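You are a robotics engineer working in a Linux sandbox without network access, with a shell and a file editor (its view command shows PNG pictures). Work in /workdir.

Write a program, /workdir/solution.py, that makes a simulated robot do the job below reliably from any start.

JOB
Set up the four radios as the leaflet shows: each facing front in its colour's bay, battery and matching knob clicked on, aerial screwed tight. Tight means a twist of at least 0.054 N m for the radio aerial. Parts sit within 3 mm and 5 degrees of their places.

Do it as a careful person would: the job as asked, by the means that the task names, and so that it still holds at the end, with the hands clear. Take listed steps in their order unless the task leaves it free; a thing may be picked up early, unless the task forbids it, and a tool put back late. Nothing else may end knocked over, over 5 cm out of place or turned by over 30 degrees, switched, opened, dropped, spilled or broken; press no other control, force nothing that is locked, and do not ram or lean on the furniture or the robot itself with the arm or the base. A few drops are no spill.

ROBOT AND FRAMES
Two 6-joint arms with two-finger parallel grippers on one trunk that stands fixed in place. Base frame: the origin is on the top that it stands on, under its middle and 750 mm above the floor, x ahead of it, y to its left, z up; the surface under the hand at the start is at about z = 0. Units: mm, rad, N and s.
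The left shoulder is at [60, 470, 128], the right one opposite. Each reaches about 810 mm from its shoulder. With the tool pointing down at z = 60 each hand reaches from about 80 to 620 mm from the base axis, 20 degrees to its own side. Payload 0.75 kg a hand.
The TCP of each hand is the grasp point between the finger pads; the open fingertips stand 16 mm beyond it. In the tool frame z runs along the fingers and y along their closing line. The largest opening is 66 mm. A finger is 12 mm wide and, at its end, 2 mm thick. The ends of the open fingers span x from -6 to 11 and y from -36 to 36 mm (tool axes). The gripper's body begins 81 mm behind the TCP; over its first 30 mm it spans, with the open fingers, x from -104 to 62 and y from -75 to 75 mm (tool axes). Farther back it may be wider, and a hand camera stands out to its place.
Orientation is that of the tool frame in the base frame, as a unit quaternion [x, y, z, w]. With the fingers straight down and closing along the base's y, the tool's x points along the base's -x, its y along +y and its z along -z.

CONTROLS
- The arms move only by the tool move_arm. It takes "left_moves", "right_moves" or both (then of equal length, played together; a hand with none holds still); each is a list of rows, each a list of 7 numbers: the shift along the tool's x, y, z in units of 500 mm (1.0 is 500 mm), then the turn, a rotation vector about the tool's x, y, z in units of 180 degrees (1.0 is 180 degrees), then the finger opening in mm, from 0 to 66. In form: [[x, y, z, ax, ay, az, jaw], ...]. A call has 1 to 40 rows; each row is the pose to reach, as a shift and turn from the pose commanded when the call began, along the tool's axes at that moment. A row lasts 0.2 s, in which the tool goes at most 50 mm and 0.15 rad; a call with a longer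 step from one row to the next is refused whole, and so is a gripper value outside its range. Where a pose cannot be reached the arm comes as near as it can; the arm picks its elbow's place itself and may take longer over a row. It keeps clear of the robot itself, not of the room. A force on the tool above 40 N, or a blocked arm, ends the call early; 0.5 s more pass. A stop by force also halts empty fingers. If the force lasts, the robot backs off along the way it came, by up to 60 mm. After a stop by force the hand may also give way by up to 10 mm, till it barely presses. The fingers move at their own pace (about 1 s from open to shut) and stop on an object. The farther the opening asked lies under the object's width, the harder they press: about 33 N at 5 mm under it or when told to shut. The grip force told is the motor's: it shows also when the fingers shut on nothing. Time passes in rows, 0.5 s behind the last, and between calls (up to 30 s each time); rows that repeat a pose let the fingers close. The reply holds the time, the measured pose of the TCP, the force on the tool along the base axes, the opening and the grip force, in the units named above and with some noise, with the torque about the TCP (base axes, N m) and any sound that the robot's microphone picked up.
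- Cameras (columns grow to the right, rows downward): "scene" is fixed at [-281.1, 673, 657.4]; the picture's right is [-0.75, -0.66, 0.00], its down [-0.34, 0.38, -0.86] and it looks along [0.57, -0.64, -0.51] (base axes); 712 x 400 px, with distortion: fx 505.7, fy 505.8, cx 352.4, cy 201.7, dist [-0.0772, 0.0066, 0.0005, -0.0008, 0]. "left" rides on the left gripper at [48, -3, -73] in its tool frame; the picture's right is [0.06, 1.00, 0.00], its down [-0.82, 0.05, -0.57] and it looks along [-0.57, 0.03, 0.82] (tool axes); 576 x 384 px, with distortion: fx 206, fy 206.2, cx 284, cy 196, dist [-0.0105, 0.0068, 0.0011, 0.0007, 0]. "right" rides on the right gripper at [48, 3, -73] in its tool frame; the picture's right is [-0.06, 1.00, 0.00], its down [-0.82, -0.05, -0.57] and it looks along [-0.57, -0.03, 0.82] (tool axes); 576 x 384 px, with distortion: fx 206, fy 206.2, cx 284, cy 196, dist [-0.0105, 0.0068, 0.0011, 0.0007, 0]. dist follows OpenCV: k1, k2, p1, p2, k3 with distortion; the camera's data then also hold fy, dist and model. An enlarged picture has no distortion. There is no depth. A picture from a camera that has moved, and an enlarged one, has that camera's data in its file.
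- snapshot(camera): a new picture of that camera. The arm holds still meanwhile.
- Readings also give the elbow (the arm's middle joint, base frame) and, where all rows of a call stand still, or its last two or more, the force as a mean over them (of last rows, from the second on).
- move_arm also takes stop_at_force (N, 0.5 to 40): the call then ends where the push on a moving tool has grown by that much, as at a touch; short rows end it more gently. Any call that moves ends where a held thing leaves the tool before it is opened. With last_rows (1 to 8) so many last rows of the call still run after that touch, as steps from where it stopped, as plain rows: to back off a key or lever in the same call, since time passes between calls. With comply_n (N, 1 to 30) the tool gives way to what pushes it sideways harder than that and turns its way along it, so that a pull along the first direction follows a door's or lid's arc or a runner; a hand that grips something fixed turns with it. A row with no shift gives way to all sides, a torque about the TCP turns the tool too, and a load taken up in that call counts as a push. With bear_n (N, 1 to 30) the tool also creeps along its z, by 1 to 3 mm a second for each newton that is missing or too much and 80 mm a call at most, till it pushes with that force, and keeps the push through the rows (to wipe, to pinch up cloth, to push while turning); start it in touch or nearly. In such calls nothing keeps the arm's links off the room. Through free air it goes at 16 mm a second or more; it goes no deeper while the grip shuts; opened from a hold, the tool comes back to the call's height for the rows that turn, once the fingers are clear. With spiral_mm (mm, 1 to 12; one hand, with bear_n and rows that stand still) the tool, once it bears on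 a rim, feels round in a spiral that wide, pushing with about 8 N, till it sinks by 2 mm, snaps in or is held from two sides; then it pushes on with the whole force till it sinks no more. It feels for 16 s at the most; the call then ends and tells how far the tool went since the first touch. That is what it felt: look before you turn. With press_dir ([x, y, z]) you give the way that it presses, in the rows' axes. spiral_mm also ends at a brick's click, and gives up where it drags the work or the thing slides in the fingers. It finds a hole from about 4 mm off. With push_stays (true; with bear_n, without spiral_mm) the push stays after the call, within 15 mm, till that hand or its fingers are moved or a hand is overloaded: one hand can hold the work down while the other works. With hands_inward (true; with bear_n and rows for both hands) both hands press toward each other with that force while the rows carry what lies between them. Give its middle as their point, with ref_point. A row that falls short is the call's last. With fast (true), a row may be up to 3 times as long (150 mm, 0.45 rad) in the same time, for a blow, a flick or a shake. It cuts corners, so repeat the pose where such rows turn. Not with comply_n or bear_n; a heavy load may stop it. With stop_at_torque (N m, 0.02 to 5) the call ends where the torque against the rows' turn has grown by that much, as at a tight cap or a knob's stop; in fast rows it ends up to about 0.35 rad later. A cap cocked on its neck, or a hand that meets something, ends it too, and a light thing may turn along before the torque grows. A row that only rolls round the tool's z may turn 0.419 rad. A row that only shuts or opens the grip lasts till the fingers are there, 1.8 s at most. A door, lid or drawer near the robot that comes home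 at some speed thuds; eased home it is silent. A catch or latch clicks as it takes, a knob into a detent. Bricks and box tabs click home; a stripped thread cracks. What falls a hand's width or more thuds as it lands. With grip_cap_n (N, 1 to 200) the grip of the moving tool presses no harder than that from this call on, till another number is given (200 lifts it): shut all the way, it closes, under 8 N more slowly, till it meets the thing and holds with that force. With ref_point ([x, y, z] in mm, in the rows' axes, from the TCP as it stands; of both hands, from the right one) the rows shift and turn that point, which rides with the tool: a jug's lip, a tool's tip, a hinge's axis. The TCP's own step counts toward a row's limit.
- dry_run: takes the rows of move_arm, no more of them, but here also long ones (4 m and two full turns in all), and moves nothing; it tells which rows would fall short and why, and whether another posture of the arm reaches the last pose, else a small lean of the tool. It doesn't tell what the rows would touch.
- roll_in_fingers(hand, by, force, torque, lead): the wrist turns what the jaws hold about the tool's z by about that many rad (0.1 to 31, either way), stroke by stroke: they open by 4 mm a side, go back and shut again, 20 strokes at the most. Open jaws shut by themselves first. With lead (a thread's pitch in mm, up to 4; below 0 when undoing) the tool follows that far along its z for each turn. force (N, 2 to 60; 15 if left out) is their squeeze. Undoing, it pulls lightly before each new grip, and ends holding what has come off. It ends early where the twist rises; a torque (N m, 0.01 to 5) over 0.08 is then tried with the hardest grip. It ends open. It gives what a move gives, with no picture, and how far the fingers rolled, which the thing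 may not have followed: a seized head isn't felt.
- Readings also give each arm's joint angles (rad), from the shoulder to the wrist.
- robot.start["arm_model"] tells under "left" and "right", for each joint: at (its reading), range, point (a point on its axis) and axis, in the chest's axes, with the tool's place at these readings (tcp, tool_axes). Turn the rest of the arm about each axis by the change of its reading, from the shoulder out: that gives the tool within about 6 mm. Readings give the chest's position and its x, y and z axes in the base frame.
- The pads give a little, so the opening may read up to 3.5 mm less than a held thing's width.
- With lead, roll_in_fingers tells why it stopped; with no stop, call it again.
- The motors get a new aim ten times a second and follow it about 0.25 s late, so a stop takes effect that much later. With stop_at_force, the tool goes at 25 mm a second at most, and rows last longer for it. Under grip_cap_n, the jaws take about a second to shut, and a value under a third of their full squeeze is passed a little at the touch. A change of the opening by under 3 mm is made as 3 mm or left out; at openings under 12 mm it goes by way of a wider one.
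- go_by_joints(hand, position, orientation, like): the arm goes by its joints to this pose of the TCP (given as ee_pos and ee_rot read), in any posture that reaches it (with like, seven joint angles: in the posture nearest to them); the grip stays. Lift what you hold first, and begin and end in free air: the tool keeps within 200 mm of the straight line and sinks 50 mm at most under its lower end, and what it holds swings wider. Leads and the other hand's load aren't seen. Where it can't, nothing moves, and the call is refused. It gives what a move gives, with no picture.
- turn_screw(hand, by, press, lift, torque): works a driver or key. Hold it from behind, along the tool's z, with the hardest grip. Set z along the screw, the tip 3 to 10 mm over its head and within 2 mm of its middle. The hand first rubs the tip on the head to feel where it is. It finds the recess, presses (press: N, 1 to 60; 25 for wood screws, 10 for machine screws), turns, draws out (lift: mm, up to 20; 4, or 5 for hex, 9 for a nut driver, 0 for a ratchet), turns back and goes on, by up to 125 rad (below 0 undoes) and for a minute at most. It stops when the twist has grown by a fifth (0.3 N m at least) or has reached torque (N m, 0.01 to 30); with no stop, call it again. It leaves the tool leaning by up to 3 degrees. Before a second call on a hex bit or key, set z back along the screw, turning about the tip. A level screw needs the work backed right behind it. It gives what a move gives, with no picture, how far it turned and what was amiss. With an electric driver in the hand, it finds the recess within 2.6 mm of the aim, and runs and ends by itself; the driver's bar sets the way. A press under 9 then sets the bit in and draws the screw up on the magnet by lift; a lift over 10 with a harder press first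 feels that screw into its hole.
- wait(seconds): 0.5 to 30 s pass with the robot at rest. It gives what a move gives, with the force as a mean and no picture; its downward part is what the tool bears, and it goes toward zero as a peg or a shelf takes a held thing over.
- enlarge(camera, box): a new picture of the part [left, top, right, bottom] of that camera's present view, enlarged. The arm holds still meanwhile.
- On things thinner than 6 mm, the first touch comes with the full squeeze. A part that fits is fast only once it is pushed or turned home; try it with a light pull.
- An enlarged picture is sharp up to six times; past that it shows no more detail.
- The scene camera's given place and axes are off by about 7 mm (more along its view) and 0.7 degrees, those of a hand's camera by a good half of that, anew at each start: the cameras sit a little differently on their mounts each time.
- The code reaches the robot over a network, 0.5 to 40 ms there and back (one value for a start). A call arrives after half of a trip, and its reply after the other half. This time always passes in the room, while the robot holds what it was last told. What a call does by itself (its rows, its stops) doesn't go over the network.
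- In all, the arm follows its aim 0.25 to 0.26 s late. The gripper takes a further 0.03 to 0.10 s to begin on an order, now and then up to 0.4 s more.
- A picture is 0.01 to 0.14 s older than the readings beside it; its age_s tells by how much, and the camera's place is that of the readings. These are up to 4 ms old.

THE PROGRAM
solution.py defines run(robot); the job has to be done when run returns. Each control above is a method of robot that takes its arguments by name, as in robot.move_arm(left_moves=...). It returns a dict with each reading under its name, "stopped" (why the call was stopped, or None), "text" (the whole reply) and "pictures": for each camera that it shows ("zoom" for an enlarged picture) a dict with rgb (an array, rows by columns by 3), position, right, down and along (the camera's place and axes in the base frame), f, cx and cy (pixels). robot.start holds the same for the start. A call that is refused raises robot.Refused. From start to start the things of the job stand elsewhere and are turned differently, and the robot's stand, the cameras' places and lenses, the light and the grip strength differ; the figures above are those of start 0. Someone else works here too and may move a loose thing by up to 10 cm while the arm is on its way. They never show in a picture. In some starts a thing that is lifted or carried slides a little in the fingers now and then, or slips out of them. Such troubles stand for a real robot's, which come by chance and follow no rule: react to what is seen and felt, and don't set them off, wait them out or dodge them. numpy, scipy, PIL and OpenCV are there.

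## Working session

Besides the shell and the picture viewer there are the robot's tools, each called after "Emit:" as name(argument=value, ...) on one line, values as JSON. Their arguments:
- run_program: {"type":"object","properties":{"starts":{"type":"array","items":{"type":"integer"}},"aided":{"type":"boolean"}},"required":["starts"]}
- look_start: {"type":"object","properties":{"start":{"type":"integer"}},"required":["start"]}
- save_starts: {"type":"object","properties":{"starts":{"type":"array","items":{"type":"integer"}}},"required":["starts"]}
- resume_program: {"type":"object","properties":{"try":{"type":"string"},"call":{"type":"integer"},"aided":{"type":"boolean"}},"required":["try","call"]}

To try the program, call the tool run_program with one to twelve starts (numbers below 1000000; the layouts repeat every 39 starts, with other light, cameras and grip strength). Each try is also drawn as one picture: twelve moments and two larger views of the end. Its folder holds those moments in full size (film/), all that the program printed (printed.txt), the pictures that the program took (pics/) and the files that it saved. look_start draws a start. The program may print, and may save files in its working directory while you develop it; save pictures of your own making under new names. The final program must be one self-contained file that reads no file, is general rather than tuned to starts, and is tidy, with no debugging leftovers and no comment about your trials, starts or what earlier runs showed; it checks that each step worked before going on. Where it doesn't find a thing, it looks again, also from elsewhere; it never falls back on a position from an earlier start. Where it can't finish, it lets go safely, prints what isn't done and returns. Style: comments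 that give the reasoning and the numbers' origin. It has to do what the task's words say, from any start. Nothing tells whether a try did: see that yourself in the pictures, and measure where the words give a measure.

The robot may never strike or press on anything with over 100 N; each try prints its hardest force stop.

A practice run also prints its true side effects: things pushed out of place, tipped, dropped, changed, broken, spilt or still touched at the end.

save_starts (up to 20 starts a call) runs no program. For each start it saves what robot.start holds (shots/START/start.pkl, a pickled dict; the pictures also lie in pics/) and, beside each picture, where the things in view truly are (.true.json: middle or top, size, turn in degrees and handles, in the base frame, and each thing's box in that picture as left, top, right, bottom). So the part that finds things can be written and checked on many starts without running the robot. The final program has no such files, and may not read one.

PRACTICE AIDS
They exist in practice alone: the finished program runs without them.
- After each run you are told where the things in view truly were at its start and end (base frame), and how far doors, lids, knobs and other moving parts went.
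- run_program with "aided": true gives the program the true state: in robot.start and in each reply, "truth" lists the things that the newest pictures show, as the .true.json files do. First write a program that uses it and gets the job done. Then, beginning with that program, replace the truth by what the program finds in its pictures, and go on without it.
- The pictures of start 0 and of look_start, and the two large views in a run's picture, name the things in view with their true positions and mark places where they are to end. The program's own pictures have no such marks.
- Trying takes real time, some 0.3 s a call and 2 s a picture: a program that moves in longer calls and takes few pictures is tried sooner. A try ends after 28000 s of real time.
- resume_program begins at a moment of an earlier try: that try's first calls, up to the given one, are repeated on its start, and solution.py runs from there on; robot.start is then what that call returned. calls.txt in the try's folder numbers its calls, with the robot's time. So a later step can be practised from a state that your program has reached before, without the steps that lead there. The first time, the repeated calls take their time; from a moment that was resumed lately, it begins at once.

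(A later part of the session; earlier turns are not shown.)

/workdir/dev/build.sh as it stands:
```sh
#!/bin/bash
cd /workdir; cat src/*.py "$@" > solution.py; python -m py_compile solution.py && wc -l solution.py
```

```bash
cd /workdir; sed -n 690,1010p src/e_job.py
```

```text
                part.T = self.seat_of(part, carrier)
                self.settle(part)

    def front_yaw(self, arm, carrier, tool_pose):
        """A tool yaw with the camera before the radio, as near to square as the wrist allows."""
        yaws = [yaw_of(carrier.T) + angle * DEG for angle in (-90, -110, -70, -130, -50)]
        return next(yaw for yaw in yaws if abs(arm.roll_at(tool_pose(yaw))) < ROLL_LIMIT)

    def insert(self, arm, part, carrier):
        """Sets the held part into or onto its carrier, so far that it stands by itself."""
        fit, yaw = FITS[part.name], None
        if part.shape.is_round:
            yaw = self.front_yaw(arm, carrier, lambda yaw: self.holding_at(arm, self.seat_of(part, carrier), yaw))

        def over(height, back=0.0):
            return shift(z=height) @ self.holding_at(arm, self.seat_of(part, carrier) @ shift(y=back), yaw)

        def measure():
            self.check_held(arm)
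            self.check_carrier(arm, part, carrier)

        def offset():
            x, y, z = apply(inverse(self.seat_of(part, carrier)) @ arm.tool, arm.tip())
            return math.hypot(x, y), z

        if part.name == 'battery':
            # It passes the tower with only 2 mm to spare, so it comes down a little behind its place.
            self.travel(arm, over(TOWER_TOP + 6, 6))
            measure()
            self.move(arm, over(fit.entry + 20, 4), 12)
        else:
            self.travel(arm, over(fit.entry + 20))
        measure()
        entered = False
        for spiral in (2, 2, 3, 3, 4, 4):
            if not entered:
                arm.glide(over(fit.entry + 9))
                measure()
                arm.glide(over(fit.entry - 5), touch=5)
            # The arm meets the hole about every other time; from the rim it has to feel for it.
            if entered or offset()[1] > fit.entry - 2.2:
                arm.press(6, 0.6, spiral_mm=spiral)
            if offset()[1] > fit.sunk - 2.2:
                arm.press(6)
            if part.name in SNAP_FITS and arm.clicked:
                return
            measure()
            aside, height = offset()
            # A round part also sinks beside its 6 mm peg, or by tilting the radio with its rim.
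            entered = aside < (5 if part.shape.is_round else 8) and height < max(fit.entry - 1.7, fit.sunk)
            if entered and height < fit.sunk:
                return
            if not entered:
                self.move(arm, shift(z=fit.entry + 17 - height) @ arm.tool, 8)
        raise Trouble(f'the {part} did not go into the {carrier}')

    def click_home(self, arm, part):
        """Presses a battery or knob home with the closed fingertips, in which a held one would slide.
        Both snap in at 10 to 14 N."""
        top = apply(part.T, part.shape.height * Z)

        def on_top(yaw):
            return hand_down(top + FINGERTIP * Z, yaw) @ shift(x=-PAD_X)

        T = on_top(self.front_yaw(arm, part.home, on_top))
        arm.grip(0)
        self.travel(arm, shift(z=FITS[part.name].sunk + 12) @ T)
        arm.sounds.clear()
        for force in (22, 26, 30):
            arm.glide(shift(z=-1) @ T, touch=5)
            arm.push(T, force)
            is_gone = arm.miss(T)[2] > 5.5      # the fingertips have met nothing
            self.move(arm, shift(z=15) @ arm.tool, 10)
            if arm.clicked:
                return self.move(arm, shift(z=15) @ arm.tool, 10)
            if is_gone:
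                part.home = None
                raise Lost(part)
        raise Trouble(f'the {part} did not click on the {part.home}')

    def centre_on(self, arm, part):
        """Puts the open fingers squarely around a standing aerial: off the wrist's axis it would be swung
        about and roll out of the narrow pads, and lower down the fingertips would meet the knob."""
        if not self.check_standing(arm, part):
            raise Lost(part)
        goal = shift(z=1) @ self.levelled(part.T) @ FITS['aerial'].grasp(yaw_of(arm.tool) - yaw_of(part.T))
        for _ in range(4):
            miss = arm.miss(goal)
            if math.hypot(*miss[:2]) < 1.0 and abs(miss[2]) < 3.5:
                break
            arm.nudge(arm.leaned(goal))

    def screw(self, arm, part):
        """Stroke by stroke, until the twist stops the wrist and a fresh grip gets no farther."""
        stopped, level = False, arm.tool[2, 3]
        for _ in range(14):
            if FITS['aerial'].fills(arm.width):
                angle = arm.roll(ROLL_LIMIT - arm.q[5], 0.3 if part.turned < THREAD / 2 else 0.15,
                                 stop_at_torque=TIGHTEN)
                part.turned += angle
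                before, stopped = stopped, 'torque' in (arm.reply['stopped'] or '') and FITS['aerial'].fills(arm.width)
                if before and stopped and angle < 0.5:
                    break
            arm.ease()
            arm.grip(22)        # 4 mm a side: the fingertips pass between the aerial and the knob
            if arm.q[5] > ROLL_LIMIT - 1:
                if arm.tool[2, 3] < level - 3.5:
                    self.move(arm, shift(z=level - arm.tool[2, 3]) @ arm.tool)
                arm.roll(-ROLL_LIMIT - arm.q[5])
            self.centre_on(arm, part)
            arm.grip(0)
        else:
            raise Trouble(f'the aerial of the {part.home} does not get tight')
        if part.turned < THREAD - math.pi:
            raise Trouble(f'the aerial of the {part.home} jams in its thread')

    def fit_on(self, arm, part, carrier):
        arm.sounds.clear()
        self.insert(arm, part, carrier)
        if part.name in SNAP_FITS:
            # A battery let go half way would lean and jam. The pads hold to about 20 N.
            yaw = yaw_of(arm.tool) if part.shape.is_round else None
            arm.push(self.holding_at(arm, self.seat_of(part, carrier), yaw), 20)
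        top = apply(arm.tool @ part.in_hand, part.shape.height * Z)[2]
        self.hand_off(arm)
        part.home = carrier
        self.settle(carrier)
        if part.name == 'aerial':
            self.screw(arm, part)
        self.withdraw(arm, top)
        part.is_done = arm.clicked if part.name in SNAP_FITS else self.check_standing(arm, part)
        if part.name == 'aerial' and 'pop' in arm.sounds:       # the fingers have brushed the knob off
            for other in self.parts:
                other.is_done &= not (other.name == 'knob' and other.home is carrier)

    def secure(self, part):
        """Makes a part fast that is on its carrier already, after making sure that it is there."""
        arm = min(self.arms, key=lambda arm: arm.stretch(hand_down(part.middle, 0)) - 60 * (arm is self.active))

        def holding(yaw):
            return self.levelled(part.T) @ FITS[part.name].grasp(yaw - yaw_of(part.T))

        yaw = self.front_yaw(arm, part if part.name == 'radio' else part.home, holding)
        self.approach(arm, part, shift(z=60) @ holding(yaw), 66)
        self.check_carrier(arm, part, part.home)
        # A battery, grey against the table, hardly shows behind the tower: the fingertips feel for it.
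        if part.name != 'battery' and not self.check_standing(arm, part):
            part.home = None
            raise Lost(part)
        if part.name == 'aerial':
            arm.grip(22)
            self.move(arm, shift(z=9) @ holding(yaw), 10)
            self.centre_on(arm, part)
            arm.grip(0)
            self.screw(arm, part)
            self.withdraw(arm, part.T[2, 3] + AERIAL.height)
        elif part.name != 'radio':
            self.click_home(arm, part)
        part.is_done = True

    # ---- planning

    def others(self, part):
        return [thing for thing in self.parts + self.fixtures if thing is not part]

    def free_spots(self, part, arm=None):
        """Places on the table with room around the part, those best for that arm, or for both, first."""
        spots = []
        for x, y in itertools.product(range(100, 401, 15), range(-315, 316, 15)):
            room = self.room([(x, y, 5)], self.others(part)) - (12 if part.shape.is_round else 35)
            far = max(one.stretch(shift(x, y) @ FITS[part.name].grasp(0)) for one in ([arm] if arm else self.arms))
            # One arm is asked about for a tilted hand, which needs more room from the robot's body.
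            cramped = max(0, 210 - np.linalg.norm(self.from_body(arm, np.array([x, y, 0])))) if arm else 0
            if room > 8:
                spots.append((min(room, 60) - 0.3 * max(0, far - (420 if arm else 540)) - 0.7 * cramped, x, y))
        return [(x, y) for _, x, y in sorted(spots, reverse=True)]

    def plan(self, part, seat):
        """Arm, grasp and goal for the part's next move: its seat if one arm can carry it there, else a
        place on the table from which one can."""
        for slack in (0.0, SLACK):
            ways = self.grasps(part, part.T, seat, slack)
            if ways:
                return *ways[0][1:], seat
            for x, y in self.free_spots(part)[:40]:
                best = None
                for yaw in (0,) if part.shape.is_round else range(0, 360, 45):
                    spot = upright(x, y, 0, yaw * DEG)
                    there, on = self.grasps(part, part.T, spot, slack - 5), self.grasps(part, spot, seat, slack - 5)
                    if there and on and on[0][0] > -3 and (best is None or there[0][0] + on[0][0] > best[0]):
                        best = there[0][0] + on[0][0], *there[0][1:], spot
                if best:
                    return best[1:]
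        raise DeadEnd(f'the {part} is out of reach')

    def effort(self, part, carrier):
        """How far the nearer arm has to stretch to bring the part to that carrier."""
        tools = [T @ FITS[part.name].grasp(0) for T in (part.T, self.seat_of(part, carrier))]
        far = min(max(arm.stretch(tool) for tool in tools) for arm in self.arms)
        return far ** 2 * (1 if far < STRETCH - 2 else 4)

    def advance(self, part, carrier):
        """Makes the next move that the part needs."""
        if part.home is not None:
            return self.secure(part)
        if tilt_of(part.T) > LEANS or not self.grasps(part, part.T, slack=SLACK):
            return self.turn_up(part)
        seat = self.seat_of(part, carrier)
        arm, grasp, goal = self.plan(part, seat)
        if self.pick(arm, part, grasp):
            if goal is seat:
                self.fit_on(arm, part, carrier)
            else:
                self.put_aside(arm, goal)

    def free_hand(self):
        """After a mishap: sets down what the hand still holds, or opens it, and takes it up."""
        arm = self.active
        if arm.held is not None:
            part = arm.held
            self.rise(arm)
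            self.check_held(arm, least=0)
            hold = Hold(arm, inverse(part.in_hand), arm.width, arm.width + 14)
            flats = [part.shape.resting(turn(hold.grasp[:3, 1] * side * DEG)) for side in (90, -90)]
            goal = next((T for attitude in [np.eye(4)] + flats for T in self.placing(part, hold, attitude)), None)
            if goal is None:
                raise Trouble(f'there is no room to put the {part} down')
            self.travel(arm, shift(z=14) @ self.holding_at(arm, goal))
            self.set_down(arm, goal)
        else:
            self.withdraw(arm, arm.tool[2, 3] + 15)

    def install(self, part, carrier):
        """Goes on until the part is fast in its place. After a mishap the hand is freed first, and what
        is lost is looked for."""
        mishaps, lost, busy = [], None, False
        part.tried.clear()
        for _ in range(16):
            try:
                if lost is self.charger:
                    self.find_charger()
                    lost = None
                if busy:
                    self.free_hand()
                    busy = False
                if lost is not None and lost.home is None:
                    self.find(lost)
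                lost = None
                self.advance(part, carrier)
                if part.is_done:
                    return
            except (Trouble, self.robot.Refused) as mishap:
                mishaps.append(str(mishap))
                lost, busy = getattr(mishap, 'part', lost), True
                if len(mishaps) > 5 or isinstance(mishap, DeadEnd):
                    break
        self.free_hand()
        raise Trouble('; '.join([f'the {part} could not be fitted', *dict.fromkeys(mishaps)]))

    def attempt(self, part, carrier):
        """One part that cannot be fitted is no reason to leave the rest, as long as the hand is free."""
        try:
            self.install(part, carrier)
        except Trouble as trouble:
            print(trouble)
            if self.active.held is not None:
                raise

    def pairs(self, name):
        """The parts of this kind that are still to be done, each with its carrier."""
        kind = [part for part in self.parts if part.name == name]
        loose = [part for part in kind if part.home is None]
        bare = [part for part in self.parts
                if part.name == 'radio' and part.is_done and all(other.home is not part for other in kind)]
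        if name == 'radio':
            pairs = [(part, self.charger) for part in loose]
        elif name == 'knob':
            pairs = [(part, radio) for part in loose for radio in bare if radio.colour == part.colour]
        else:
            count = min(len(loose), len(bare))
            pairs = min((list(zip(some, order)) for some in itertools.combinations(loose, count)
                         for order in itertools.permutations(bare, count)),
                        key=lambda pairs: sum(self.effort(*pair) for pair in pairs))
        return pairs + [(part, part.home) for part in kind if part.home is not None and not part.is_done]

    def work(self):
        for arm in self.arms:
            self.rest(arm)
        for arm in self.arms:
            self.survey_board(arm, self.survey_charger(arm))
        # What was hidden or hemmed in the first time round may be free the second, its neighbours being gone.
        for _ in range(2):
            for part in self.missing():
                try:
                    self.find(part)
                    self.parts.append(part)
                except Trouble as trouble:
                    print(trouble)
            for name in FITS:
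                for part, carrier in self.pairs(name):
                    self.attempt(part, carrier)

    def run(self):
        try:
            self.work()
        except (Trouble, self.robot.Refused) as trouble:
            print(trouble)
        try:
            if self.active is not None:
                self.rest(self.active)
        except (Trouble, self.robot.Refused) as trouble:
            print(trouble)
        done = {(part.name, part.colour or part.home.colour) for part in self.parts if part.is_done}
        left = [f'{colour} radio' + ('' if name == 'radio' else f"'s {name}")
                for name in FITS for colour in COLOURS if (name, colour) not in done]
        print('Not done: ' + ', '.join(left) if left else 'All four radios are set up.')


def run(robot):
    Job(robot).run()
```

Emit:
resume_program(try="048_start158", call=626, aided=true)

```text
start 158: the program ran to its end; ended at 1260 s after 156 calls; force stops 0; side effects: none; picture: runs/049_start158/film.png
truly, at the start (base frame, mm): radio charger middle [246.0, -14.0, 17.0], turned -11.0 degrees; red crew radio middle [367.0, -422.0, 63.0], turned -90.0 degrees; yellow crew radio middle [343.0, 304.0, 63.0], turned 0.0 degrees; green crew radio middle [350.0, -299.0, 63.0], turned 12.0 degrees; blue crew radio middle [329.0, 195.0, 63.0], turned -94.0 degrees; radio battery middle [297.0, -422.0, 55.0], turned -90.0 degrees; red channel knob middle [192.0, 296.0, 18.0], turned -94.0 degrees; radio aerial middle [223.0, -394.0, 40.0], turned -90.0 degrees; radio battery middle [267.0, 319.0, 55.0], turned -94.0 degrees; yellow channel knob middle [184.0, 176.0, 18.0], turned -94.0 degrees; radio battery middle [297.0, -302.0, 55.0], turned -90.0 degrees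; green channel knob middle [241.0, -458.0, 18.0], turned 115.0 degrees; radio aerial middle [223.0, -274.0, 40.0], turned -90.0 degrees; radio battery middle [259.0, 199.0, 55.0], turned -94.0 degrees; blue channel knob middle [227.0, -344.0, 18.0], turned 37.0 degrees; radio aerial middle [188.0, 232.0, 40.0], turned -94.0 degrees
truly, at the end (base frame, mm): radio charger middle [246.0, -14.0, 17.0], turned -11.0 degrees; red crew radio middle [133.0, 22.0, 66.0], turned -10.0 degrees; yellow crew radio middle [210.0, 7.0, 66.0], turned -11.0 degrees; green crew radio middle [287.0, -8.0, 66.0], turned -11.0 degrees; blue crew radio middle [363.0, -22.0, 66.0], turned -11.0 degrees; radio battery middle [365.0, -11.0, 64.0], turned -12.0 degrees; red channel knob middle [213.0, 279.0, 18.0], turned -97.0 degrees; radio battery middle [135.0, 33.0, 64.0], turned -10.0 degrees; yellow channel knob middle [184.0, 176.0, 18.0], turned -94.0 degrees; radio aerial middle [196.0, 352.0, 40.0], turned -94.0 degrees; radio battery middle [289.0, 3.0, 64.0], turned -11.0 degrees; radio aerial middle [224.0, -275.0, 40.0], turned -90.0 degrees; radio battery middle [259.0, 199.0, 55.0], turned -94.0 degrees; blue channel knob middle [227.0, -345.0, 18.0], turned 37.0 degrees; radio aerial middle [188.0, 232.0, 40.0], turned -94.0 degrees; crew radio parts board middle [262.0, 259.0, 12.0], turned -94.0 degrees
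battery True
```

Emit:
resume_program(try="048_start165", call=1149, aided=true)

```text
start 165: the program ran to its end; ended at 2032 s after 165 calls; force stops 0; side effects: none; picture: runs/050_start165/film.png
truly, at the start (base frame, mm): radio charger middle [255.0, -67.0, 17.0], turned -90.0 degrees; red crew radio middle [367.0, -422.0, 63.0], turned -90.0 degrees; yellow crew radio middle [367.0, 322.0, 63.0], turned -90.0 degrees; green crew radio middle [367.0, -302.0, 63.0], turned -90.0 degrees; blue crew radio middle [361.0, 194.0, 63.0], turned -4.0 degrees; radio battery middle [297.0, -422.0, 55.0], turned -90.0 degrees; red channel knob middle [223.0, 294.0, 18.0], turned -90.0 degrees; radio aerial middle [223.0, -394.0, 40.0], turned -90.0 degrees; radio battery middle [297.0, 322.0, 55.0], turned -90.0 degrees; yellow channel knob middle [228.0, 159.0, 18.0], turned -2.0 degrees; radio aerial middle [223.0, 350.0, 40.0], turned -90.0 degrees; radio battery middle [297.0, -302.0, 55.0], turned -90.0 degrees; radio aerial middle [223.0, -274.0, 40.0], turned -90.0 degrees; radio battery middle [297.0, 202.0, 55.0], turned -90.0 degrees; blue channel knob middle [223.0, -330.0, 18.0], turned -90.0 degrees; radio aerial middle [223.0, 230.0, 40.0], turned -90.0 degrees
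truly, at the end (base frame, mm): radio charger middle [256.0, -67.0, 17.0], turned -90.0 degrees; red crew radio middle [270.0, 50.0, 66.0], turned -90.0 degrees; yellow crew radio middle [270.0, -28.0, 66.0], turned -90.0 degrees; green crew radio middle [270.0, -106.0, 66.0], turned -89.0 degrees; blue crew radio middle [270.0, -183.0, 66.0], turned -90.0 degrees; radio battery middle [282.0, -183.0, 64.0], turned -90.0 degrees; red channel knob middle [261.0, 37.0, 119.0], turned -42.0 degrees; radio battery middle [281.0, 50.0, 64.0], turned -90.0 degrees; yellow channel knob middle [261.0, -42.0, 119.0], turned 72.0 degrees; radio aerial middle [223.0, 350.0, 40.0], turned -90.0 degrees; radio battery middle [281.0, -106.0, 64.0], turned -89.0 degrees; green channel knob middle [261.0, -120.0, 119.0], turned 37.0 degrees; radio aerial middle [260.0, -94.0, 141.0], turned -35.0 degrees; radio battery middle [282.0, -28.0, 64.0], turned -90.0 degrees; blue channel knob middle [261.0, -197.0, 119.0], turned -135.0 degrees; radio aerial middle [223.0, 230.0, 40.0], turned -90.0 degrees
aerial True
```

Emit:
resume_program(try="048_start163", call=1786, aided=true)

```text
start 163: the program ran to its end; ended at 3790 s after 128 calls; force stops 0; side effects: crew radios battery2 on the floor; picture: runs/051_start163/film.png
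truly, at the start (base frame, mm): radio charger middle [258.0, 0.0, 17.0], turned 97.0 degrees; red crew radio middle [367.0, -372.0, 63.0], turned -90.0 degrees; yellow crew radio middle [367.0, 372.0, 63.0], turned -90.0 degrees; green crew radio middle [367.0, -252.0, 63.0], turned -90.0 degrees; blue crew radio middle [367.0, 252.0, 63.0], turned -90.0 degrees; radio battery middle [297.0, -372.0, 55.0], turned -90.0 degrees; red channel knob middle [223.0, 344.0, 18.0], turned -90.0 degrees; radio aerial middle [223.0, -344.0, 40.0], turned -90.0 degrees; radio battery middle [297.0, 372.0, 55.0], turned -90.0 degrees; yellow channel knob middle [223.0, 224.0, 18.0], turned -90.0 degrees; radio aerial middle [223.0, 400.0, 40.0], turned -90.0 degrees; radio battery middle [297.0, -252.0, 55.0], turned -90.0 degrees; green channel knob middle [223.0, -400.0, 18.0], turned -90.0 degrees; radio aerial middle [223.0, -224.0, 40.0], turned -90.0 degrees; radio battery middle [297.0, 252.0, 55.0], turned -90.0 degrees; blue channel knob middle [223.0, -280.0, 18.0], turned -90.0 degrees
truly, at the end (base frame, mm): radio charger middle [258.0, 0.0, 17.0], turned 97.0 degrees; red crew radio middle [259.0, -118.0, 66.0], turned 98.0 degrees; yellow crew radio middle [249.0, -41.0, 66.0], turned 98.0 degrees; green crew radio middle [239.0, 37.0, 66.0], turned 98.0 degrees; blue crew radio middle [229.0, 114.0, 66.0], turned 98.0 degrees; radio battery middle [238.0, -42.0, 64.0], turned 98.0 degrees; red channel knob middle [266.0, -103.0, 119.0], turned 53.0 degrees; radio aerial middle [260.0, -52.0, 141.0], turned 59.0 degrees; radio battery middle [205.0, 1256.0, -724.0], turned -92.0 degrees; yellow channel knob middle [256.0, -26.0, 119.0], turned 143.0 degrees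; radio battery middle [248.0, -120.0, 64.0], turned 98.0 degrees; radio aerial middle [270.0, -129.0, 141.0], turned 149.0 degrees; radio battery middle [218.0, 112.0, 64.0], turned 98.0 degrees; blue channel knob middle [236.0, 129.0, 119.0], turned -60.0 degrees; radio aerial middle [240.0, 103.0, 141.0], turned 8.0 degrees; crew radio parts board middle [295.0, 312.0, 12.0], turned -90.0 degrees
aerial True
```

Emit:
resume_program(try="047_start135", call=712, aided=true)

```text
start 135: the program ran to its end; ended at 1206 s after 182 calls; force stops 0; side effects: none; picture: runs/052_start135/film.png
truly, at the start (base frame, mm): radio charger middle [295.0, 8.0, 17.0], turned 76.0 degrees; red crew radio middle [365.0, -386.0, 63.0], turned -39.0 degrees; yellow crew radio middle [367.0, 372.0, 63.0], turned -90.0 degrees; green crew radio middle [368.0, -267.0, 63.0], turned -98.0 degrees; blue crew radio middle [367.0, 252.0, 63.0], turned -90.0 degrees; radio battery middle [297.0, -372.0, 55.0], turned -90.0 degrees; red channel knob middle [223.0, 344.0, 18.0], turned -90.0 degrees; radio aerial middle [223.0, -344.0, 40.0], turned -90.0 degrees; radio battery middle [297.0, 372.0, 55.0], turned -90.0 degrees; yellow channel knob middle [223.0, 224.0, 18.0], turned -90.0 degrees; radio aerial middle [223.0, 400.0, 40.0], turned -90.0 degrees; radio battery middle [297.0, -252.0, 55.0], turned -90.0 degrees; green channel knob middle [220.0, -378.0, 18.0], turned -111.0 degrees; radio aerial middle [223.0, -224.0, 40.0], turned -90.0 degrees; radio battery middle [297.0, 252.0, 55.0], turned -90.0 degrees; blue channel knob middle [223.0, -280.0, 18.0], turned -90.0 degrees
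truly, at the end (base frame, mm): radio charger middle [295.0, 8.0, 17.0], turned 76.0 degrees; red crew radio middle [254.0, -102.0, 66.0], turned 76.0 degrees; yellow crew radio middle [272.0, -27.0, 66.0], turned 76.0 degrees; green crew radio middle [291.0, 48.0, 66.0], turned 76.0 degrees; blue crew radio middle [309.0, 125.0, 66.0], turned 76.0 degrees; radio battery middle [261.0, -25.0, 64.0], turned 76.0 degrees; red channel knob middle [265.0, -91.0, 119.0], turned -29.0 degrees; radio aerial middle [223.0, -344.0, 40.0], turned -90.0 degrees; radio battery middle [280.0, 51.0, 64.0], turned 76.0 degrees; yellow channel knob middle [284.0, -16.0, 119.0], turned 64.0 degrees; radio aerial middle [223.0, 400.0, 40.0], turned -90.0 degrees; radio battery middle [242.0, -99.0, 64.0], turned 76.0 degrees; green channel knob middle [303.0, 59.0, 119.0], turned 137.0 degrees; radio aerial middle [223.0, -224.0, 40.0], turned -90.0 degrees; radio battery middle [298.0, 127.0, 64.0], turned 76.0 degrees; blue channel knob middle [321.0, 136.0, 119.0], turned -178.0 degrees
yellow knob True
```

```bash
cd /workdir; cp -r src dev/src_052; dev/build.sh dev/hook.py
```

```text
2248 solution.py
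```

Emit:
run_program(starts=[166,167,168,169,170,171,172,173,174,175,195,196], aided=true)

```text
start 166: the program ran to its end; ended at 1282 s after 918 calls; force stops 0; side effects: none; picture: runs/053_start166/film.png
truly, at the start (base frame, mm): radio charger middle [240.0, 63.0, 17.0], turned 155.0 degrees; red crew radio middle [373.0, -309.0, 63.0], turned -88.0 degrees; yellow crew radio middle [351.0, 415.0, 63.0], turned -90.0 degrees; green crew radio middle [368.0, -189.0, 63.0], turned -88.0 degrees; blue crew radio middle [336.0, 304.0, 63.0], turned -69.0 degrees; radio battery middle [303.0, -312.0, 55.0], turned -88.0 degrees; red channel knob middle [207.0, 386.0, 18.0], turned -90.0 degrees; radio aerial middle [228.0, -287.0, 40.0], turned -88.0 degrees; radio battery middle [280.0, 414.0, 55.0], turned -90.0 degrees; yellow channel knob middle [208.0, 266.0, 18.0], turned -90.0 degrees; radio aerial middle [206.0, 442.0, 40.0], turned -90.0 degrees; radio battery middle [298.0, -192.0, 55.0], turned -88.0 degrees; green channel knob middle [230.0, -343.0, 18.0], turned -88.0 degrees; radio aerial middle [223.0, -167.0, 40.0], turned -88.0 degrees; radio battery middle [281.0, 294.0, 55.0], turned -90.0 degrees; blue channel knob middle [242.0, -204.0, 18.0], turned 177.0 degrees
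truly, at the end (base frame, mm): radio charger middle [240.0, 63.0, 17.0], turned 155.0 degrees; red crew radio middle [341.0, 1.0, 66.0], turned 156.0 degrees; yellow crew radio middle [270.0, 34.0, 66.0], turned 156.0 degrees; green crew radio middle [199.0, 66.0, 66.0], turned 155.0 degrees; blue crew radio middle [128.0, 99.0, 66.0], turned 156.0 degrees; radio battery middle [265.0, 23.0, 64.0], turned 156.0 degrees; red channel knob middle [332.0, 15.0, 119.0], turned -160.0 degrees; radio aerial middle [285.0, 37.0, 141.0], turned 99.0 degrees; radio battery middle [194.0, 56.0, 64.0], turned 155.0 degrees; yellow channel knob middle [261.0, 47.0, 119.0], turned -142.0 degrees; radio aerial middle [214.0, 69.0, 141.0], turned 175.0 degrees; radio battery middle [336.0, -9.0, 64.0], turned 156.0 degrees; green channel knob middle [191.0, 80.0, 119.0], turned 93.0 degrees; radio aerial middle [356.0, 4.0, 141.0], turned 122.0 degrees; radio battery middle [124.0, 89.0, 64.0], turned 156.0 degrees; blue channel knob middle [120.0, 113.0, 119.0], turned 138.0 degrees
All four radios are set up.

start 167: the program ran to its end; ended at 1375 s after 1006 calls; force stops 0; side effects: none; picture: runs/053_start167/film.png
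truly, at the start (base frame, mm): radio charger middle [242.0, -51.0, 17.0], turned 90.0 degrees; red crew radio middle [352.0, -417.0, 63.0], turned -91.0 degrees; yellow crew radio middle [367.0, 322.0, 63.0], turned -90.0 degrees; green crew radio middle [359.0, -320.0, 63.0], turned 172.0 degrees; blue crew radio middle [367.0, 202.0, 63.0], turned -90.0 degrees; radio battery middle [281.0, -415.0, 55.0], turned -91.0 degrees; red channel knob middle [223.0, 294.0, 18.0], turned -90.0 degrees; radio aerial middle [208.0, -385.0, 40.0], turned -91.0 degrees; radio battery middle [297.0, 322.0, 55.0], turned -90.0 degrees; yellow channel knob middle [223.0, 174.0, 18.0], turned -90.0 degrees; radio battery middle [284.0, -295.0, 55.0], turned -91.0 degrees; green channel knob middle [217.0, -423.0, 18.0], turned 164.0 degrees; radio aerial middle [211.0, -265.0, 40.0], turned -91.0 degrees; radio battery middle [297.0, 202.0, 55.0], turned -90.0 degrees; blue channel knob middle [210.0, -321.0, 18.0], turned -91.0 degrees; radio aerial middle [223.0, 230.0, 40.0], turned -90.0 degrees
truly, at the end (base frame, mm): radio charger middle [241.0, -51.0, 17.0], turned 90.0 degrees; red crew radio middle [226.0, -168.0, 66.0], turned 91.0 degrees; yellow crew radio middle [227.0, -90.0, 66.0], turned 90.0 degrees; green crew radio middle [227.0, -12.0, 66.0], turned 90.0 degrees; blue crew radio middle [228.0, 66.0, 66.0], turned 91.0 degrees; radio battery middle [215.0, -90.0, 64.0], turned 90.0 degrees; red channel knob middle [235.0, -155.0, 119.0], turned -48.0 degrees; radio aerial middle [236.0, -103.0, 141.0], turned 64.0 degrees; radio battery middle [216.0, -12.0, 64.0], turned 91.0 degrees; yellow channel knob middle [236.0, -77.0, 119.0], turned -46.0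 degrees; radio aerial middle [237.0, -25.0, 141.0], turned 125.0 degrees; radio battery middle [215.0, -168.0, 64.0], turned 90.0 degrees; green channel knob middle [236.0, 1.0, 119.0], turned -30.0 degrees; radio aerial middle [236.0, -181.0, 141.0], turned 48.0 degrees; radio battery middle [217.0, 66.0, 64.0], turned 91.0 degrees; blue channel knob middle [237.0, 79.0, 119.0], turned 100.0 degrees
All four radios are set up.

start 168: the program ran to its end; ended at 1135 s after 834 calls; force stops 0; side effects: none; picture: runs/053_start168/film.png
truly, at the start (base frame, mm): radio charger middle [238.0, 23.0, 17.0], turned 180.0 degrees; red crew radio middle [354.0, -366.0, 63.0], turned -91.0 degrees; yellow crew radio middle [367.0, 372.0, 63.0], turned -90.0 degrees; green crew radio middle [356.0, -246.0, 63.0], turned -91.0 degrees; blue crew radio middle [377.0, 242.0, 63.0], turned 7.0 degrees; radio battery middle [284.0, -365.0, 55.0], turned -91.0 degrees; red channel knob middle [208.0, 333.0, 18.0], turned 116.0 degrees; radio aerial middle [210.0, -336.0, 40.0], turned -91.0 degrees; radio battery middle [297.0, 372.0, 55.0], turned -90.0 degrees; yellow channel knob middle [223.0, 224.0, 18.0], turned -90.0 degrees; radio aerial middle [223.0, 400.0, 40.0], turned -90.0 degrees; radio battery middle [285.0, -245.0, 55.0], turned -91.0 degrees; green channel knob middle [215.0, -373.0, 18.0], turned 149.0 degrees; radio aerial middle [212.0, -216.0, 40.0], turned -91.0 degrees; radio battery middle [297.0, 252.0, 55.0], turned -90.0 degrees; blue channel knob middle [230.0, -253.0, 18.0], turned -54.0 degrees
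truly, at the end (base frame, mm): radio charger middle [238.0, 23.0, 17.0], turned 180.0 degrees; red crew radio middle [355.0, 8.0, 66.0], turned -180.0 degrees; yellow crew radio middle [277.0, 8.0, 66.0], turned 179.0 degrees; green crew radio middle [199.0, 9.0, 66.0], turned -179.0 degrees; blue crew radio middle [121.0, 9.0, 66.0], turned -179.0 degrees; radio battery middle [277.0, -3.0, 64.0], turned 180.0 degrees; red channel knob middle [342.0, 17.0, 119.0], turned 69.0 degrees; radio aerial middle [290.0, 17.0, 141.0], turned 137.0 degrees; radio battery middle [121.0, -3.0, 64.0], turned -179.0 degrees; yellow channel knob middle [264.0, 17.0, 119.0], turned -121.0 degrees; radio aerial middle [368.0, 17.0, 141.0], turned -147.0 degrees; radio battery middle [199.0, -3.0, 64.0], turned -179.0 degrees; green channel knob middle [186.0, 17.0, 119.0], turned 3.0 degrees; radio aerial middle [212.0, 18.0, 141.0], turned 134.0 degrees; radio battery middle [355.0, -3.0, 64.0], turned -180.0 degrees; blue channel knob middle [108.0, 17.0, 119.0], turned 142.0 degrees
All four radios are set up.

start 169: the program ran to its end; ended at 1286 s after 955 calls; force stops 0; side effects: none; picture: runs/053_start169/film.png
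truly, at the start (base frame, mm): radio charger middle [237.0, 70.0, 17.0], turned 27.0 degrees; red crew radio middle [332.0, -302.0, 63.0], turned 120.0 degrees; yellow crew radio middle [383.0, 412.0, 63.0], turned -153.0 degrees; green crew radio middle [337.0, -202.0, 63.0], turned -93.0 degrees; blue crew radio middle [383.0, 320.0, 63.0], turned -33.0 degrees; radio battery middle [261.0, -318.0, 55.0], turned -93.0 degrees; red channel knob middle [209.0, 377.0, 18.0], turned -55.0 degrees; radio aerial middle [189.0, -286.0, 40.0], turned -93.0 degrees; radio battery middle [297.0, 422.0, 55.0], turned -90.0 degrees; yellow channel knob middle [223.0, 274.0, 18.0], turned -90.0 degrees; radio aerial middle [223.0, 450.0, 40.0], turned -90.0 degrees; radio battery middle [267.0, -198.0, 55.0], turned -93.0 degrees; green channel knob middle [177.0, -321.0, 18.0], turned -153.0 degrees; radio aerial middle [195.0, -167.0, 40.0], turned -93.0 degrees; radio battery middle [297.0, 302.0, 55.0], turned -90.0 degrees; blue channel knob middle [192.0, -223.0, 18.0], turned -93.0 degrees
truly, at the end (base frame, mm): radio charger middle [237.0, 70.0, 17.0], turned 27.0 degrees; red crew radio middle [126.0, 30.0, 66.0], turned 27.0 degrees; yellow crew radio middle [196.0, 65.0, 66.0], turned 28.0 degrees; green crew radio middle [265.0, 100.0, 66.0], turned 28.0 degrees; blue crew radio middle [335.0, 135.0, 66.0], turned 28.0 degrees; radio battery middle [190.0, 75.0, 64.0], turned 28.0 degrees; red channel knob middle [142.0, 28.0, 119.0], turned 114.0 degrees; radio aerial middle [189.0, 51.0, 141.0], turned -32.0 degrees; radio battery middle [260.0, 110.0, 64.0], turned 28.0 degrees; yellow channel knob middle [212.0, 63.0, 119.0], turned 53.0 degrees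; radio aerial middle [328.0, 121.0, 141.0], turned 12.0 degrees; radio battery middle [121.0, 40.0, 64.0], turned 27.0 degrees; green channel knob middle [281.0, 98.0, 119.0], turned 6.0 degrees; radio aerial middle [119.0, 16.0, 141.0], turned -45.0 degrees; radio battery middle [330.0, 145.0, 64.0], turned 28.0 degrees; blue channel knob middle [351.0, 133.0, 119.0], turned 99.0 degrees
All four radios are set up.

start 170: the program ran to its end; ended at 1205 s after 874 calls; force stops 0; side effects: none; picture: runs/053_start170/film.png
truly, at the start (base frame, mm): radio charger middle [249.0, -10.0, 17.0], turned 161.0 degrees; red crew radio middle [364.0, -373.0, 63.0], turned -92.0 degrees; yellow crew radio middle [367.0, 372.0, 63.0], turned -90.0 degrees; green crew radio middle [368.0, -253.0, 63.0], turned -92.0 degrees; blue crew radio middle [367.0, 252.0, 63.0], turned -90.0 degrees; radio battery middle [294.0, -371.0, 55.0], turned -92.0 degrees; red channel knob middle [223.0, 344.0, 18.0], turned -90.0 degrees; radio aerial middle [221.0, -341.0, 40.0], turned -92.0 degrees; radio battery middle [297.0, 372.0, 55.0], turned -90.0 degrees; radio aerial middle [223.0, 400.0, 40.0], turned -90.0 degrees; radio battery middle [297.0, -251.0, 55.0], turned -92.0 degrees; green channel knob middle [220.0, -397.0, 18.0], turned -92.0 degrees; radio aerial middle [224.0, -221.0, 40.0], turned -92.0 degrees; radio battery middle [297.0, 252.0, 55.0], turned -90.0 degrees; blue channel knob middle [231.0, -259.0, 18.0], turned -124.0 degrees; crew radio leaflet middle [534.0, 4.0, 133.0], turned -90.0 degrees
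truly, at the end (base frame, mm): radio charger middle [249.0, -10.0, 17.0], turned 161.0 degrees; red crew radio middle [355.0, -61.0, 66.0], turned 162.0 degrees; yellow crew radio middle [281.0, -36.0, 66.0], turned 162.0 degrees; green crew radio middle [207.0, -12.0, 66.0], turned 162.0 degrees; blue crew radio middle [134.0, 14.0, 66.0], turned 162.0 degrees; radio battery middle [278.0, -47.0, 64.0], turned 162.0 degrees; red channel knob middle [345.0, -49.0, 119.0], turned 32.0 degrees; radio aerial middle [296.0, -32.0, 141.0], turned 141.0 degrees; radio battery middle [204.0, -22.0, 64.0], turned 161.0 degrees; yellow channel knob middle [271.0, -24.0, 119.0], turned -137.0 degrees; radio aerial middle [222.0, -7.0, 141.0], turned -163.0 degrees; radio battery middle [352.0, -72.0, 64.0], turned 162.0 degrees; green channel knob middle [197.0, 1.0, 119.0], turned 95.0 degrees; radio aerial middle [370.0, -56.0, 141.0], turned 107.0 degrees; radio battery middle [130.0, 3.0, 64.0], turned 162.0 degrees; blue channel knob middle [123.0, 26.0, 119.0], turned 33.0 degrees
All four radios are set up.

start 171: the program ran to its end; ended at 1462 s after 1069 calls; force stops 0; side effects: none; picture: runs/053_start171/film.png
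truly, at the start (base frame, mm): radio charger middle [203.0, -6.0, 17.0], turned 126.0 degrees; red crew radio middle [367.0, -372.0, 63.0], turned -90.0 degrees; yellow crew radio middle [352.0, 367.0, 63.0], turned -91.0 degrees; green crew radio middle [352.0, -271.0, 63.0], turned -116.0 degrees; blue crew radio middle [349.0, 247.0, 63.0], turned -91.0 degrees; radio battery middle [297.0, -372.0, 55.0], turned -90.0 degrees; red channel knob middle [208.0, 343.0, 18.0], turned -91.0 degrees; radio aerial middle [223.0, -344.0, 40.0], turned -90.0 degrees; radio battery middle [282.0, 369.0, 55.0], turned -91.0 degrees; yellow channel knob middle [205.0, 223.0, 18.0], turned -91.0 degrees; radio aerial middle [209.0, 399.0, 40.0], turned -91.0 degrees; radio battery middle [297.0, -252.0, 55.0], turned -90.0 degrees; green channel knob middle [239.0, -409.0, 18.0], turned 84.0 degrees; radio aerial middle [223.0, -224.0, 40.0], turned -90.0 degrees; radio battery middle [279.0, 249.0, 55.0], turned -91.0 degrees; blue channel knob middle [241.0, -260.0, 18.0], turned -31.0 degrees
truly, at the end (base frame, mm): radio charger middle [203.0, -6.0, 17.0], turned 126.0 degrees; red crew radio middle [261.0, -109.0, 66.0], turned 126.0 degrees; yellow crew radio middle [215.0, -45.0, 66.0], turned 127.0 degrees; green crew radio middle [169.0, 18.0, 66.0], turned 127.0 degrees; blue crew radio middle [123.0, 81.0, 66.0], turned 127.0 degrees; radio battery middle [206.0, -52.0, 64.0], turned 126.0 degrees; red channel knob middle [260.0, -92.0, 119.0], turned -12.0 degrees; radio aerial middle [229.0, -50.0, 141.0], turned 89.0 degrees; radio battery middle [160.0, 11.0, 64.0], turned 127.0 degrees; yellow channel knob middle [214.0, -29.0, 119.0], turned -170.0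 degrees; radio aerial middle [184.0, 13.0, 141.0], turned 143.0 degrees; radio battery middle [252.0, -115.0, 64.0], turned 126.0 degrees; green channel knob middle [168.0, 34.0, 119.0], turned -53.0 degrees; radio aerial middle [276.0, -113.0, 141.0], turned 73.0 degrees; radio battery middle [114.0, 74.0, 64.0], turned 127.0 degrees; blue channel knob middle [122.0, 97.0, 119.0], turned -70.0 degrees
All four radios are set up.

start 172: the program ran to its end; ended at 1134 s after 886 calls; force stops 0; side effects: none; picture: runs/053_start172/film.png
truly, at the start (base frame, mm): radio charger middle [293.0, -9.0, 17.0], turned -93.0 degrees; red crew radio middle [367.0, -372.0, 63.0], turned -90.0 degrees; yellow crew radio middle [367.0, 372.0, 63.0], turned -90.0 degrees; green crew radio middle [367.0, -252.0, 63.0], turned -90.0 degrees; blue crew radio middle [367.0, 252.0, 63.0], turned -90.0 degrees; radio battery middle [297.0, -372.0, 55.0], turned -90.0 degrees; red channel knob middle [223.0, 344.0, 18.0], turned -90.0 degrees; radio aerial middle [223.0, -344.0, 40.0], turned -90.0 degrees; radio battery middle [297.0, 372.0, 55.0], turned -90.0 degrees; yellow channel knob middle [223.0, 224.0, 18.0], turned -90.0 degrees; radio aerial middle [223.0, 400.0, 40.0], turned -90.0 degrees; radio battery middle [297.0, -252.0, 55.0], turned -90.0 degrees; green channel knob middle [223.0, -400.0, 18.0], turned -90.0 degrees; radio aerial middle [223.0, -224.0, 40.0], turned -90.0 degrees; radio battery middle [297.0, 252.0, 55.0], turned -90.0 degrees; blue channel knob middle [223.0, -280.0, 18.0], turned -90.0 degrees
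truly, at the end (base frame, mm): radio charger middle [293.0, -9.0, 17.0], turned -93.0 degrees; red crew radio middle [313.0, 107.0, 66.0], turned -94.0 degrees; yellow crew radio middle [309.0, 29.0, 66.0], turned -92.0 degrees; green crew radio middle [305.0, -48.0, 66.0], turned -92.0 degrees; blue crew radio middle [300.0, -126.0, 66.0], turned -93.0 degrees; radio battery middle [312.0, -127.0, 64.0], turned -94.0 degrees; red channel knob middle [303.0, 94.0, 119.0], turned -49.0 degrees; radio aerial middle [292.0, -113.0, 141.0], turned -134.0 degrees; radio battery middle [324.0, 106.0, 64.0], turned -93.0 degrees; yellow channel knob middle [299.0, 16.0, 119.0], turned -31.0 degrees; radio aerial middle [305.0, 120.0, 141.0], turned -57.0 degrees; radio battery middle [316.0, -49.0, 64.0], turned -93.0 degrees; green channel knob middle [295.0, -61.0, 119.0], turned -138.0 degrees; radio aerial middle [296.0, -35.0, 141.0], turned -149.0 degrees; radio battery middle [320.0, 29.0, 64.0], turned -92.0 degrees; blue channel knob middle [291.0, -139.0, 119.0], turned -135.0 degrees
All four radios are set up.

start 173: the program ran to its end; ended at 1102 s after 859 calls; force stops 0; side effects: none; picture: runs/053_start173/film.png
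truly, at the start (base frame, mm): radio charger middle [245.0, 60.0, 17.0], turned -143.0 degrees; red crew radio middle [322.0, -319.0, 63.0], turned -97.0 degrees; yellow crew radio middle [377.0, 423.0, 63.0], turned -88.0 degrees; green crew radio middle [336.0, -200.0, 63.0], turned -97.0 degrees; blue crew radio middle [381.0, 303.0, 63.0], turned -88.0 degrees; radio battery middle [253.0, -311.0, 55.0], turned -97.0 degrees; red channel knob middle [234.0, 391.0, 18.0], turned -88.0 degrees; radio aerial middle [183.0, -274.0, 40.0], turned -97.0 degrees; radio battery middle [307.0, 421.0, 55.0], turned -88.0 degrees; yellow channel knob middle [251.0, 252.0, 18.0], turned 44.0 degrees; radio aerial middle [233.0, 447.0, 40.0], turned -88.0 degrees; radio battery middle [267.0, -191.0, 55.0], turned -97.0 degrees; green channel knob middle [176.0, -330.0, 18.0], turned -97.0 degrees; radio aerial middle [197.0, -155.0, 40.0], turned -97.0 degrees; radio battery middle [311.0, 301.0, 55.0], turned -88.0 degrees; blue channel knob middle [190.0, -211.0, 18.0], turned -97.0 degrees
truly, at the end (base frame, mm): radio charger middle [245.0, 60.0, 17.0], turned -143.0 degrees; red crew radio middle [348.0, 119.0, 66.0], turned -142.0 degrees; yellow crew radio middle [285.0, 72.0, 66.0], turned -142.0 degrees; green crew radio middle [223.0, 26.0, 66.0], turned -143.0 degrees; blue crew radio middle [160.0, -21.0, 66.0], turned -142.0 degrees; radio battery middle [167.0, -30.0, 64.0], turned -143.0 degrees; red channel knob middle [331.0, 118.0, 119.0], turned -95.0 degrees; radio aerial middle [165.0, -6.0, 141.0], turned 158.0 degrees; radio battery middle [354.0, 110.0, 64.0], turned -142.0 degrees; yellow channel knob middle [269.0, 71.0, 119.0], turned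 36.0 degrees; radio aerial middle [289.0, 87.0, 141.0], turned -121.0 degrees; radio battery middle [230.0, 17.0, 64.0], turned -144.0 degrees; green channel knob middle [207.0, 25.0, 119.0], turned 164.0 degrees; radio aerial middle [227.0, 40.0, 141.0], turned 155.0 degrees; radio battery middle [292.0, 63.0, 64.0], turned -142.0 degrees; blue channel knob middle [144.0, -22.0, 119.0], turned 150.0 degrees
All four radios are set up.

start 174: the program ran to its end; ended at 1332 s after 983 calls; force stops 0; side effects: none; picture: runs/053_start174/film.png
truly, at the start (base frame, mm): radio charger middle [295.0, 8.0, 17.0], turned 76.0 degrees; red crew radio middle [365.0, -386.0, 63.0], turned -39.0 degrees; yellow crew radio middle [367.0, 372.0, 63.0], turned -90.0 degrees; green crew radio middle [368.0, -267.0, 63.0], turned -98.0 degrees; blue crew radio middle [367.0, 252.0, 63.0], turned -90.0 degrees; radio battery middle [297.0, -372.0, 55.0], turned -90.0 degrees; radio aerial middle [223.0, -344.0, 40.0], turned -90.0 degrees; radio battery middle [297.0, 372.0, 55.0], turned -90.0 degrees; yellow channel knob middle [223.0, 224.0, 18.0], turned -90.0 degrees; radio aerial middle [223.0, 400.0, 40.0], turned -90.0 degrees; radio battery middle [297.0, -252.0, 55.0], turned -90.0 degrees; green channel knob middle [220.0, -378.0, 18.0], turned -111.0 degrees; radio aerial middle [223.0, -224.0, 40.0], turned -90.0 degrees; radio battery middle [297.0, 252.0, 55.0], turned -90.0 degrees; blue channel knob middle [223.0, -280.0, 18.0], turned -90.0 degrees; radio aerial middle [223.0, 280.0, 40.0], turned -90.0 degrees
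truly, at the end (base frame, mm): radio charger middle [295.0, 8.0, 17.0], turned 76.0 degrees; red crew radio middle [253.0, -102.0, 66.0], turned 77.0 degrees; yellow crew radio middle [272.0, -26.0, 66.0], turned 77.0 degrees; green crew radio middle [290.0, 49.0, 66.0], turned 77.0 degrees; blue crew radio middle [309.0, 125.0, 66.0], turned 77.0 degrees; radio battery middle [261.0, -24.0, 64.0], turned 77.0 degrees; red channel knob middle [265.0, -91.0, 119.0], turned -32.0 degrees; radio aerial middle [278.0, -41.0, 141.0], turned 52.0 degrees; radio battery middle [298.0, 128.0, 64.0], turned 77.0 degrees; yellow channel knob middle [284.0, -15.0, 119.0], turned 140.0 degrees; radio aerial middle [296.0, 35.0, 141.0], turned 97.0 degrees; radio battery middle [242.0, -100.0, 64.0], turned 77.0 degrees; green channel knob middle [302.0, 60.0, 119.0], turned 134.0 degrees; radio aerial middle [259.0, -116.0, 141.0], turned 37.0 degrees; radio battery middle [279.0, 52.0, 64.0], turned 76.0 degrees; blue channel knob middle [249.0, 87.0, 8.0], turned -33.0 degrees
the blue knob could not be fitted; the blue knob is not in the fingers any more; the blue knob lies where it cannot be taken
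the blue knob could not be fitted; the blue knob lies where it cannot be taken
Not done: blue radio's knob

start 175: the program ran to its end; ended at 1245 s after 925 calls; force stops 0; side effects: none; picture: runs/053_start175/film.png
truly, at the start (base frame, mm): radio charger middle [248.0, -51.0, 17.0], turned -80.0 degrees; red crew radio middle [372.0, -414.0, 63.0], turned -89.0 degrees; yellow crew radio middle [352.0, 310.0, 63.0], turned 148.0 degrees; green crew radio middle [363.0, -289.0, 63.0], turned 26.0 degrees; blue crew radio middle [367.0, 202.0, 63.0], turned -90.0 degrees; radio battery middle [302.0, -415.0, 55.0], turned -89.0 degrees; red channel knob middle [223.0, 294.0, 18.0], turned -90.0 degrees; radio aerial middle [228.0, -388.0, 40.0], turned -89.0 degrees; radio battery middle [297.0, 322.0, 55.0], turned -90.0 degrees; yellow channel knob middle [223.0, 174.0, 18.0], turned -90.0 degrees; radio aerial middle [223.0, 350.0, 40.0], turned -90.0 degrees; radio battery middle [301.0, -295.0, 55.0], turned -89.0 degrees; green channel knob middle [229.0, -444.0, 18.0], turned -89.0 degrees; radio aerial middle [226.0, -268.0, 40.0], turned -89.0 degrees; radio battery middle [297.0, 202.0, 55.0], turned -90.0 degrees; blue channel knob middle [227.0, -324.0, 18.0], turned -89.0 degrees
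truly, at the end (base frame, mm): radio charger middle [247.0, -51.0, 17.0], turned -79.0 degrees; red crew radio middle [240.0, 67.0, 66.0], turned -79.0 degrees; yellow crew radio middle [254.0, -10.0, 66.0], turned -79.0 degrees; green crew radio middle [268.0, -86.0, 66.0], turned -78.0 degrees; blue crew radio middle [283.0, -163.0, 66.0], turned -78.0 degrees; radio battery middle [294.0, -161.0, 64.0], turned -78.0 degrees; red channel knob middle [234.0, 52.0, 119.0], turned 17.0 degrees; radio aerial middle [271.0, -153.0, 141.0], turned -122.0 degrees; radio battery middle [251.0, 69.0, 64.0], turned -79.0 degrees; yellow channel knob middle [248.0, -25.0, 119.0], turned -18.0 degrees; radio aerial middle [228.0, 77.0, 141.0], turned -43.0 degrees; radio battery middle [280.0, -84.0, 64.0], turned -78.0 degrees; green channel knob middle [262.0, -101.0, 119.0], turned -78.0 degrees; radio aerial middle [257.0, -76.0, 141.0], turned -118.0 degrees; radio battery middle [265.0, -8.0, 64.0], turned -79.0 degrees; blue channel knob middle [277.0, -178.0, 119.0], turned -122.0 degrees
All four radios are set up.

start 195: the program ran to its end; ended at 1091 s after 916 calls; force stops 0; side effects: none; picture: runs/053_start195/film.png
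truly, at the start (base frame, mm): radio charger middle [258.0, -42.0, 17.0], turned -96.0 degrees; red crew radio middle [368.0, -425.0, 63.0], turned -90.0 degrees; yellow crew radio middle [364.0, 319.0, 63.0], turned -90.0 degrees; green crew radio middle [383.0, -301.0, 63.0], turned -149.0 degrees; blue crew radio middle [376.0, 210.0, 63.0], turned -2.0 degrees; radio battery middle [298.0, -425.0, 55.0], turned -90.0 degrees; red channel knob middle [220.0, 292.0, 18.0], turned -90.0 degrees; radio aerial middle [224.0, -396.0, 40.0], turned -90.0 degrees; radio battery middle [294.0, 319.0, 55.0], turned -90.0 degrees; yellow channel knob middle [220.0, 172.0, 18.0], turned -90.0 degrees; radio aerial middle [220.0, 348.0, 40.0], turned -90.0 degrees; radio battery middle [298.0, -305.0, 55.0], turned -90.0 degrees; green channel knob middle [222.0, -428.0, 18.0], turned -59.0 degrees; radio aerial middle [224.0, -276.0, 40.0], turned -90.0 degrees; radio battery middle [294.0, 199.0, 55.0], turned -90.0 degrees; blue channel knob middle [224.0, -332.0, 18.0], turned -90.0 degrees
truly, at the end (base frame, mm): radio charger middle [258.0, -42.0, 17.0], turned -96.0 degrees; red crew radio middle [285.0, 73.0, 66.0], turned -95.0 degrees; yellow crew radio middle [276.0, -5.0, 66.0], turned -95.0 degrees; green crew radio middle [268.0, -82.0, 66.0], turned -96.0 degrees; blue crew radio middle [259.0, -160.0, 66.0], turned -95.0 degrees; radio battery middle [270.0, -161.0, 64.0], turned -95.0 degrees; red channel knob middle [274.0, 60.0, 119.0], turned -50.0 degrees; radio aerial middle [251.0, -147.0, 141.0], turned -112.0 degrees; radio battery middle [296.0, 72.0, 64.0], turned -95.0 degrees; yellow channel knob middle [266.0, -17.0, 119.0], turned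 -34.0 degrees; radio aerial middle [277.0, 86.0, 141.0], turned -63.0 degrees; radio battery middle [279.0, -83.0, 64.0], turned -96.0 degrees; green channel knob middle [258.0, -95.0, 119.0], turned -116.0 degrees; radio aerial middle [260.0, -69.0, 141.0], turned -135.0 degrees; radio battery middle [287.0, -6.0, 64.0], turned -96.0 degrees; blue channel knob middle [249.0, -172.0, 119.0], turned -140.0 degrees
All four radios are set up.

start 196: the program ran to its end; ended at 1036 s after 864 calls; force stops 0; side effects: none; picture: runs/053_start196/film.png
truly, at the start (base frame, mm): radio charger middle [240.0, -57.0, 17.0], turned -97.0 degrees; red crew radio middle [367.0, -422.0, 63.0], turned -90.0 degrees; yellow crew radio middle [356.0, 320.0, 63.0], turned -88.0 degrees; green crew radio middle [367.0, -302.0, 63.0], turned -90.0 degrees; blue crew radio middle [360.0, 200.0, 63.0], turned -88.0 degrees; radio battery middle [297.0, -422.0, 55.0], turned -90.0 degrees; red channel knob middle [219.0, 300.0, 18.0], turned 28.0 degrees; radio aerial middle [223.0, -394.0, 40.0], turned -90.0 degrees; radio battery middle [286.0, 317.0, 55.0], turned -88.0 degrees; yellow channel knob middle [217.0, 167.0, 18.0], turned -88.0 degrees; radio aerial middle [212.0, 343.0, 40.0], turned -88.0 degrees; radio battery middle [297.0, -302.0, 55.0], turned -90.0 degrees; radio aerial middle [223.0, -274.0, 40.0], turned -90.0 degrees; radio battery middle [290.0, 197.0, 55.0], turned -88.0 degrees; blue channel knob middle [223.0, -330.0, 18.0], turned -90.0 degrees; radio aerial middle [215.0, 223.0, 40.0], turned -88.0 degrees
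truly, at the end (base frame, mm): radio charger middle [240.0, -57.0, 17.0], turned -97.0 degrees; red crew radio middle [268.0, 57.0, 66.0], turned -97.0 degrees; yellow crew radio middle [259.0, -21.0, 66.0], turned -97.0 degrees; green crew radio middle [249.0, -98.0, 66.0], turned -97.0 degrees; blue crew radio middle [239.0, -175.0, 66.0], turned -96.0 degrees; radio battery middle [251.0, -176.0, 64.0], turned -97.0 degrees; red channel knob middle [258.0, 44.0, 119.0], turned 67.0 degrees; radio aerial middle [232.0, -162.0, 141.0], turned -136.0 degrees; radio battery middle [280.0, 55.0, 64.0], turned -97.0 degrees; yellow channel knob middle [248.0, -33.0, 119.0], turned -35.0 degrees; radio aerial middle [261.0, 70.0, 141.0], turned -60.0 degrees; radio battery middle [261.0, -99.0, 64.0], turned -97.0 degrees; green channel knob middle [239.0, -110.0, 119.0], turned -96.0 degrees; radio aerial middle [242.0, -84.0, 141.0], turned -135.0 degrees; radio battery middle [270.0, -22.0, 64.0], turned -97.0 degrees; blue channel knob middle [229.0, -188.0, 119.0], turned -140.0 degrees
All four radios are set up.
```

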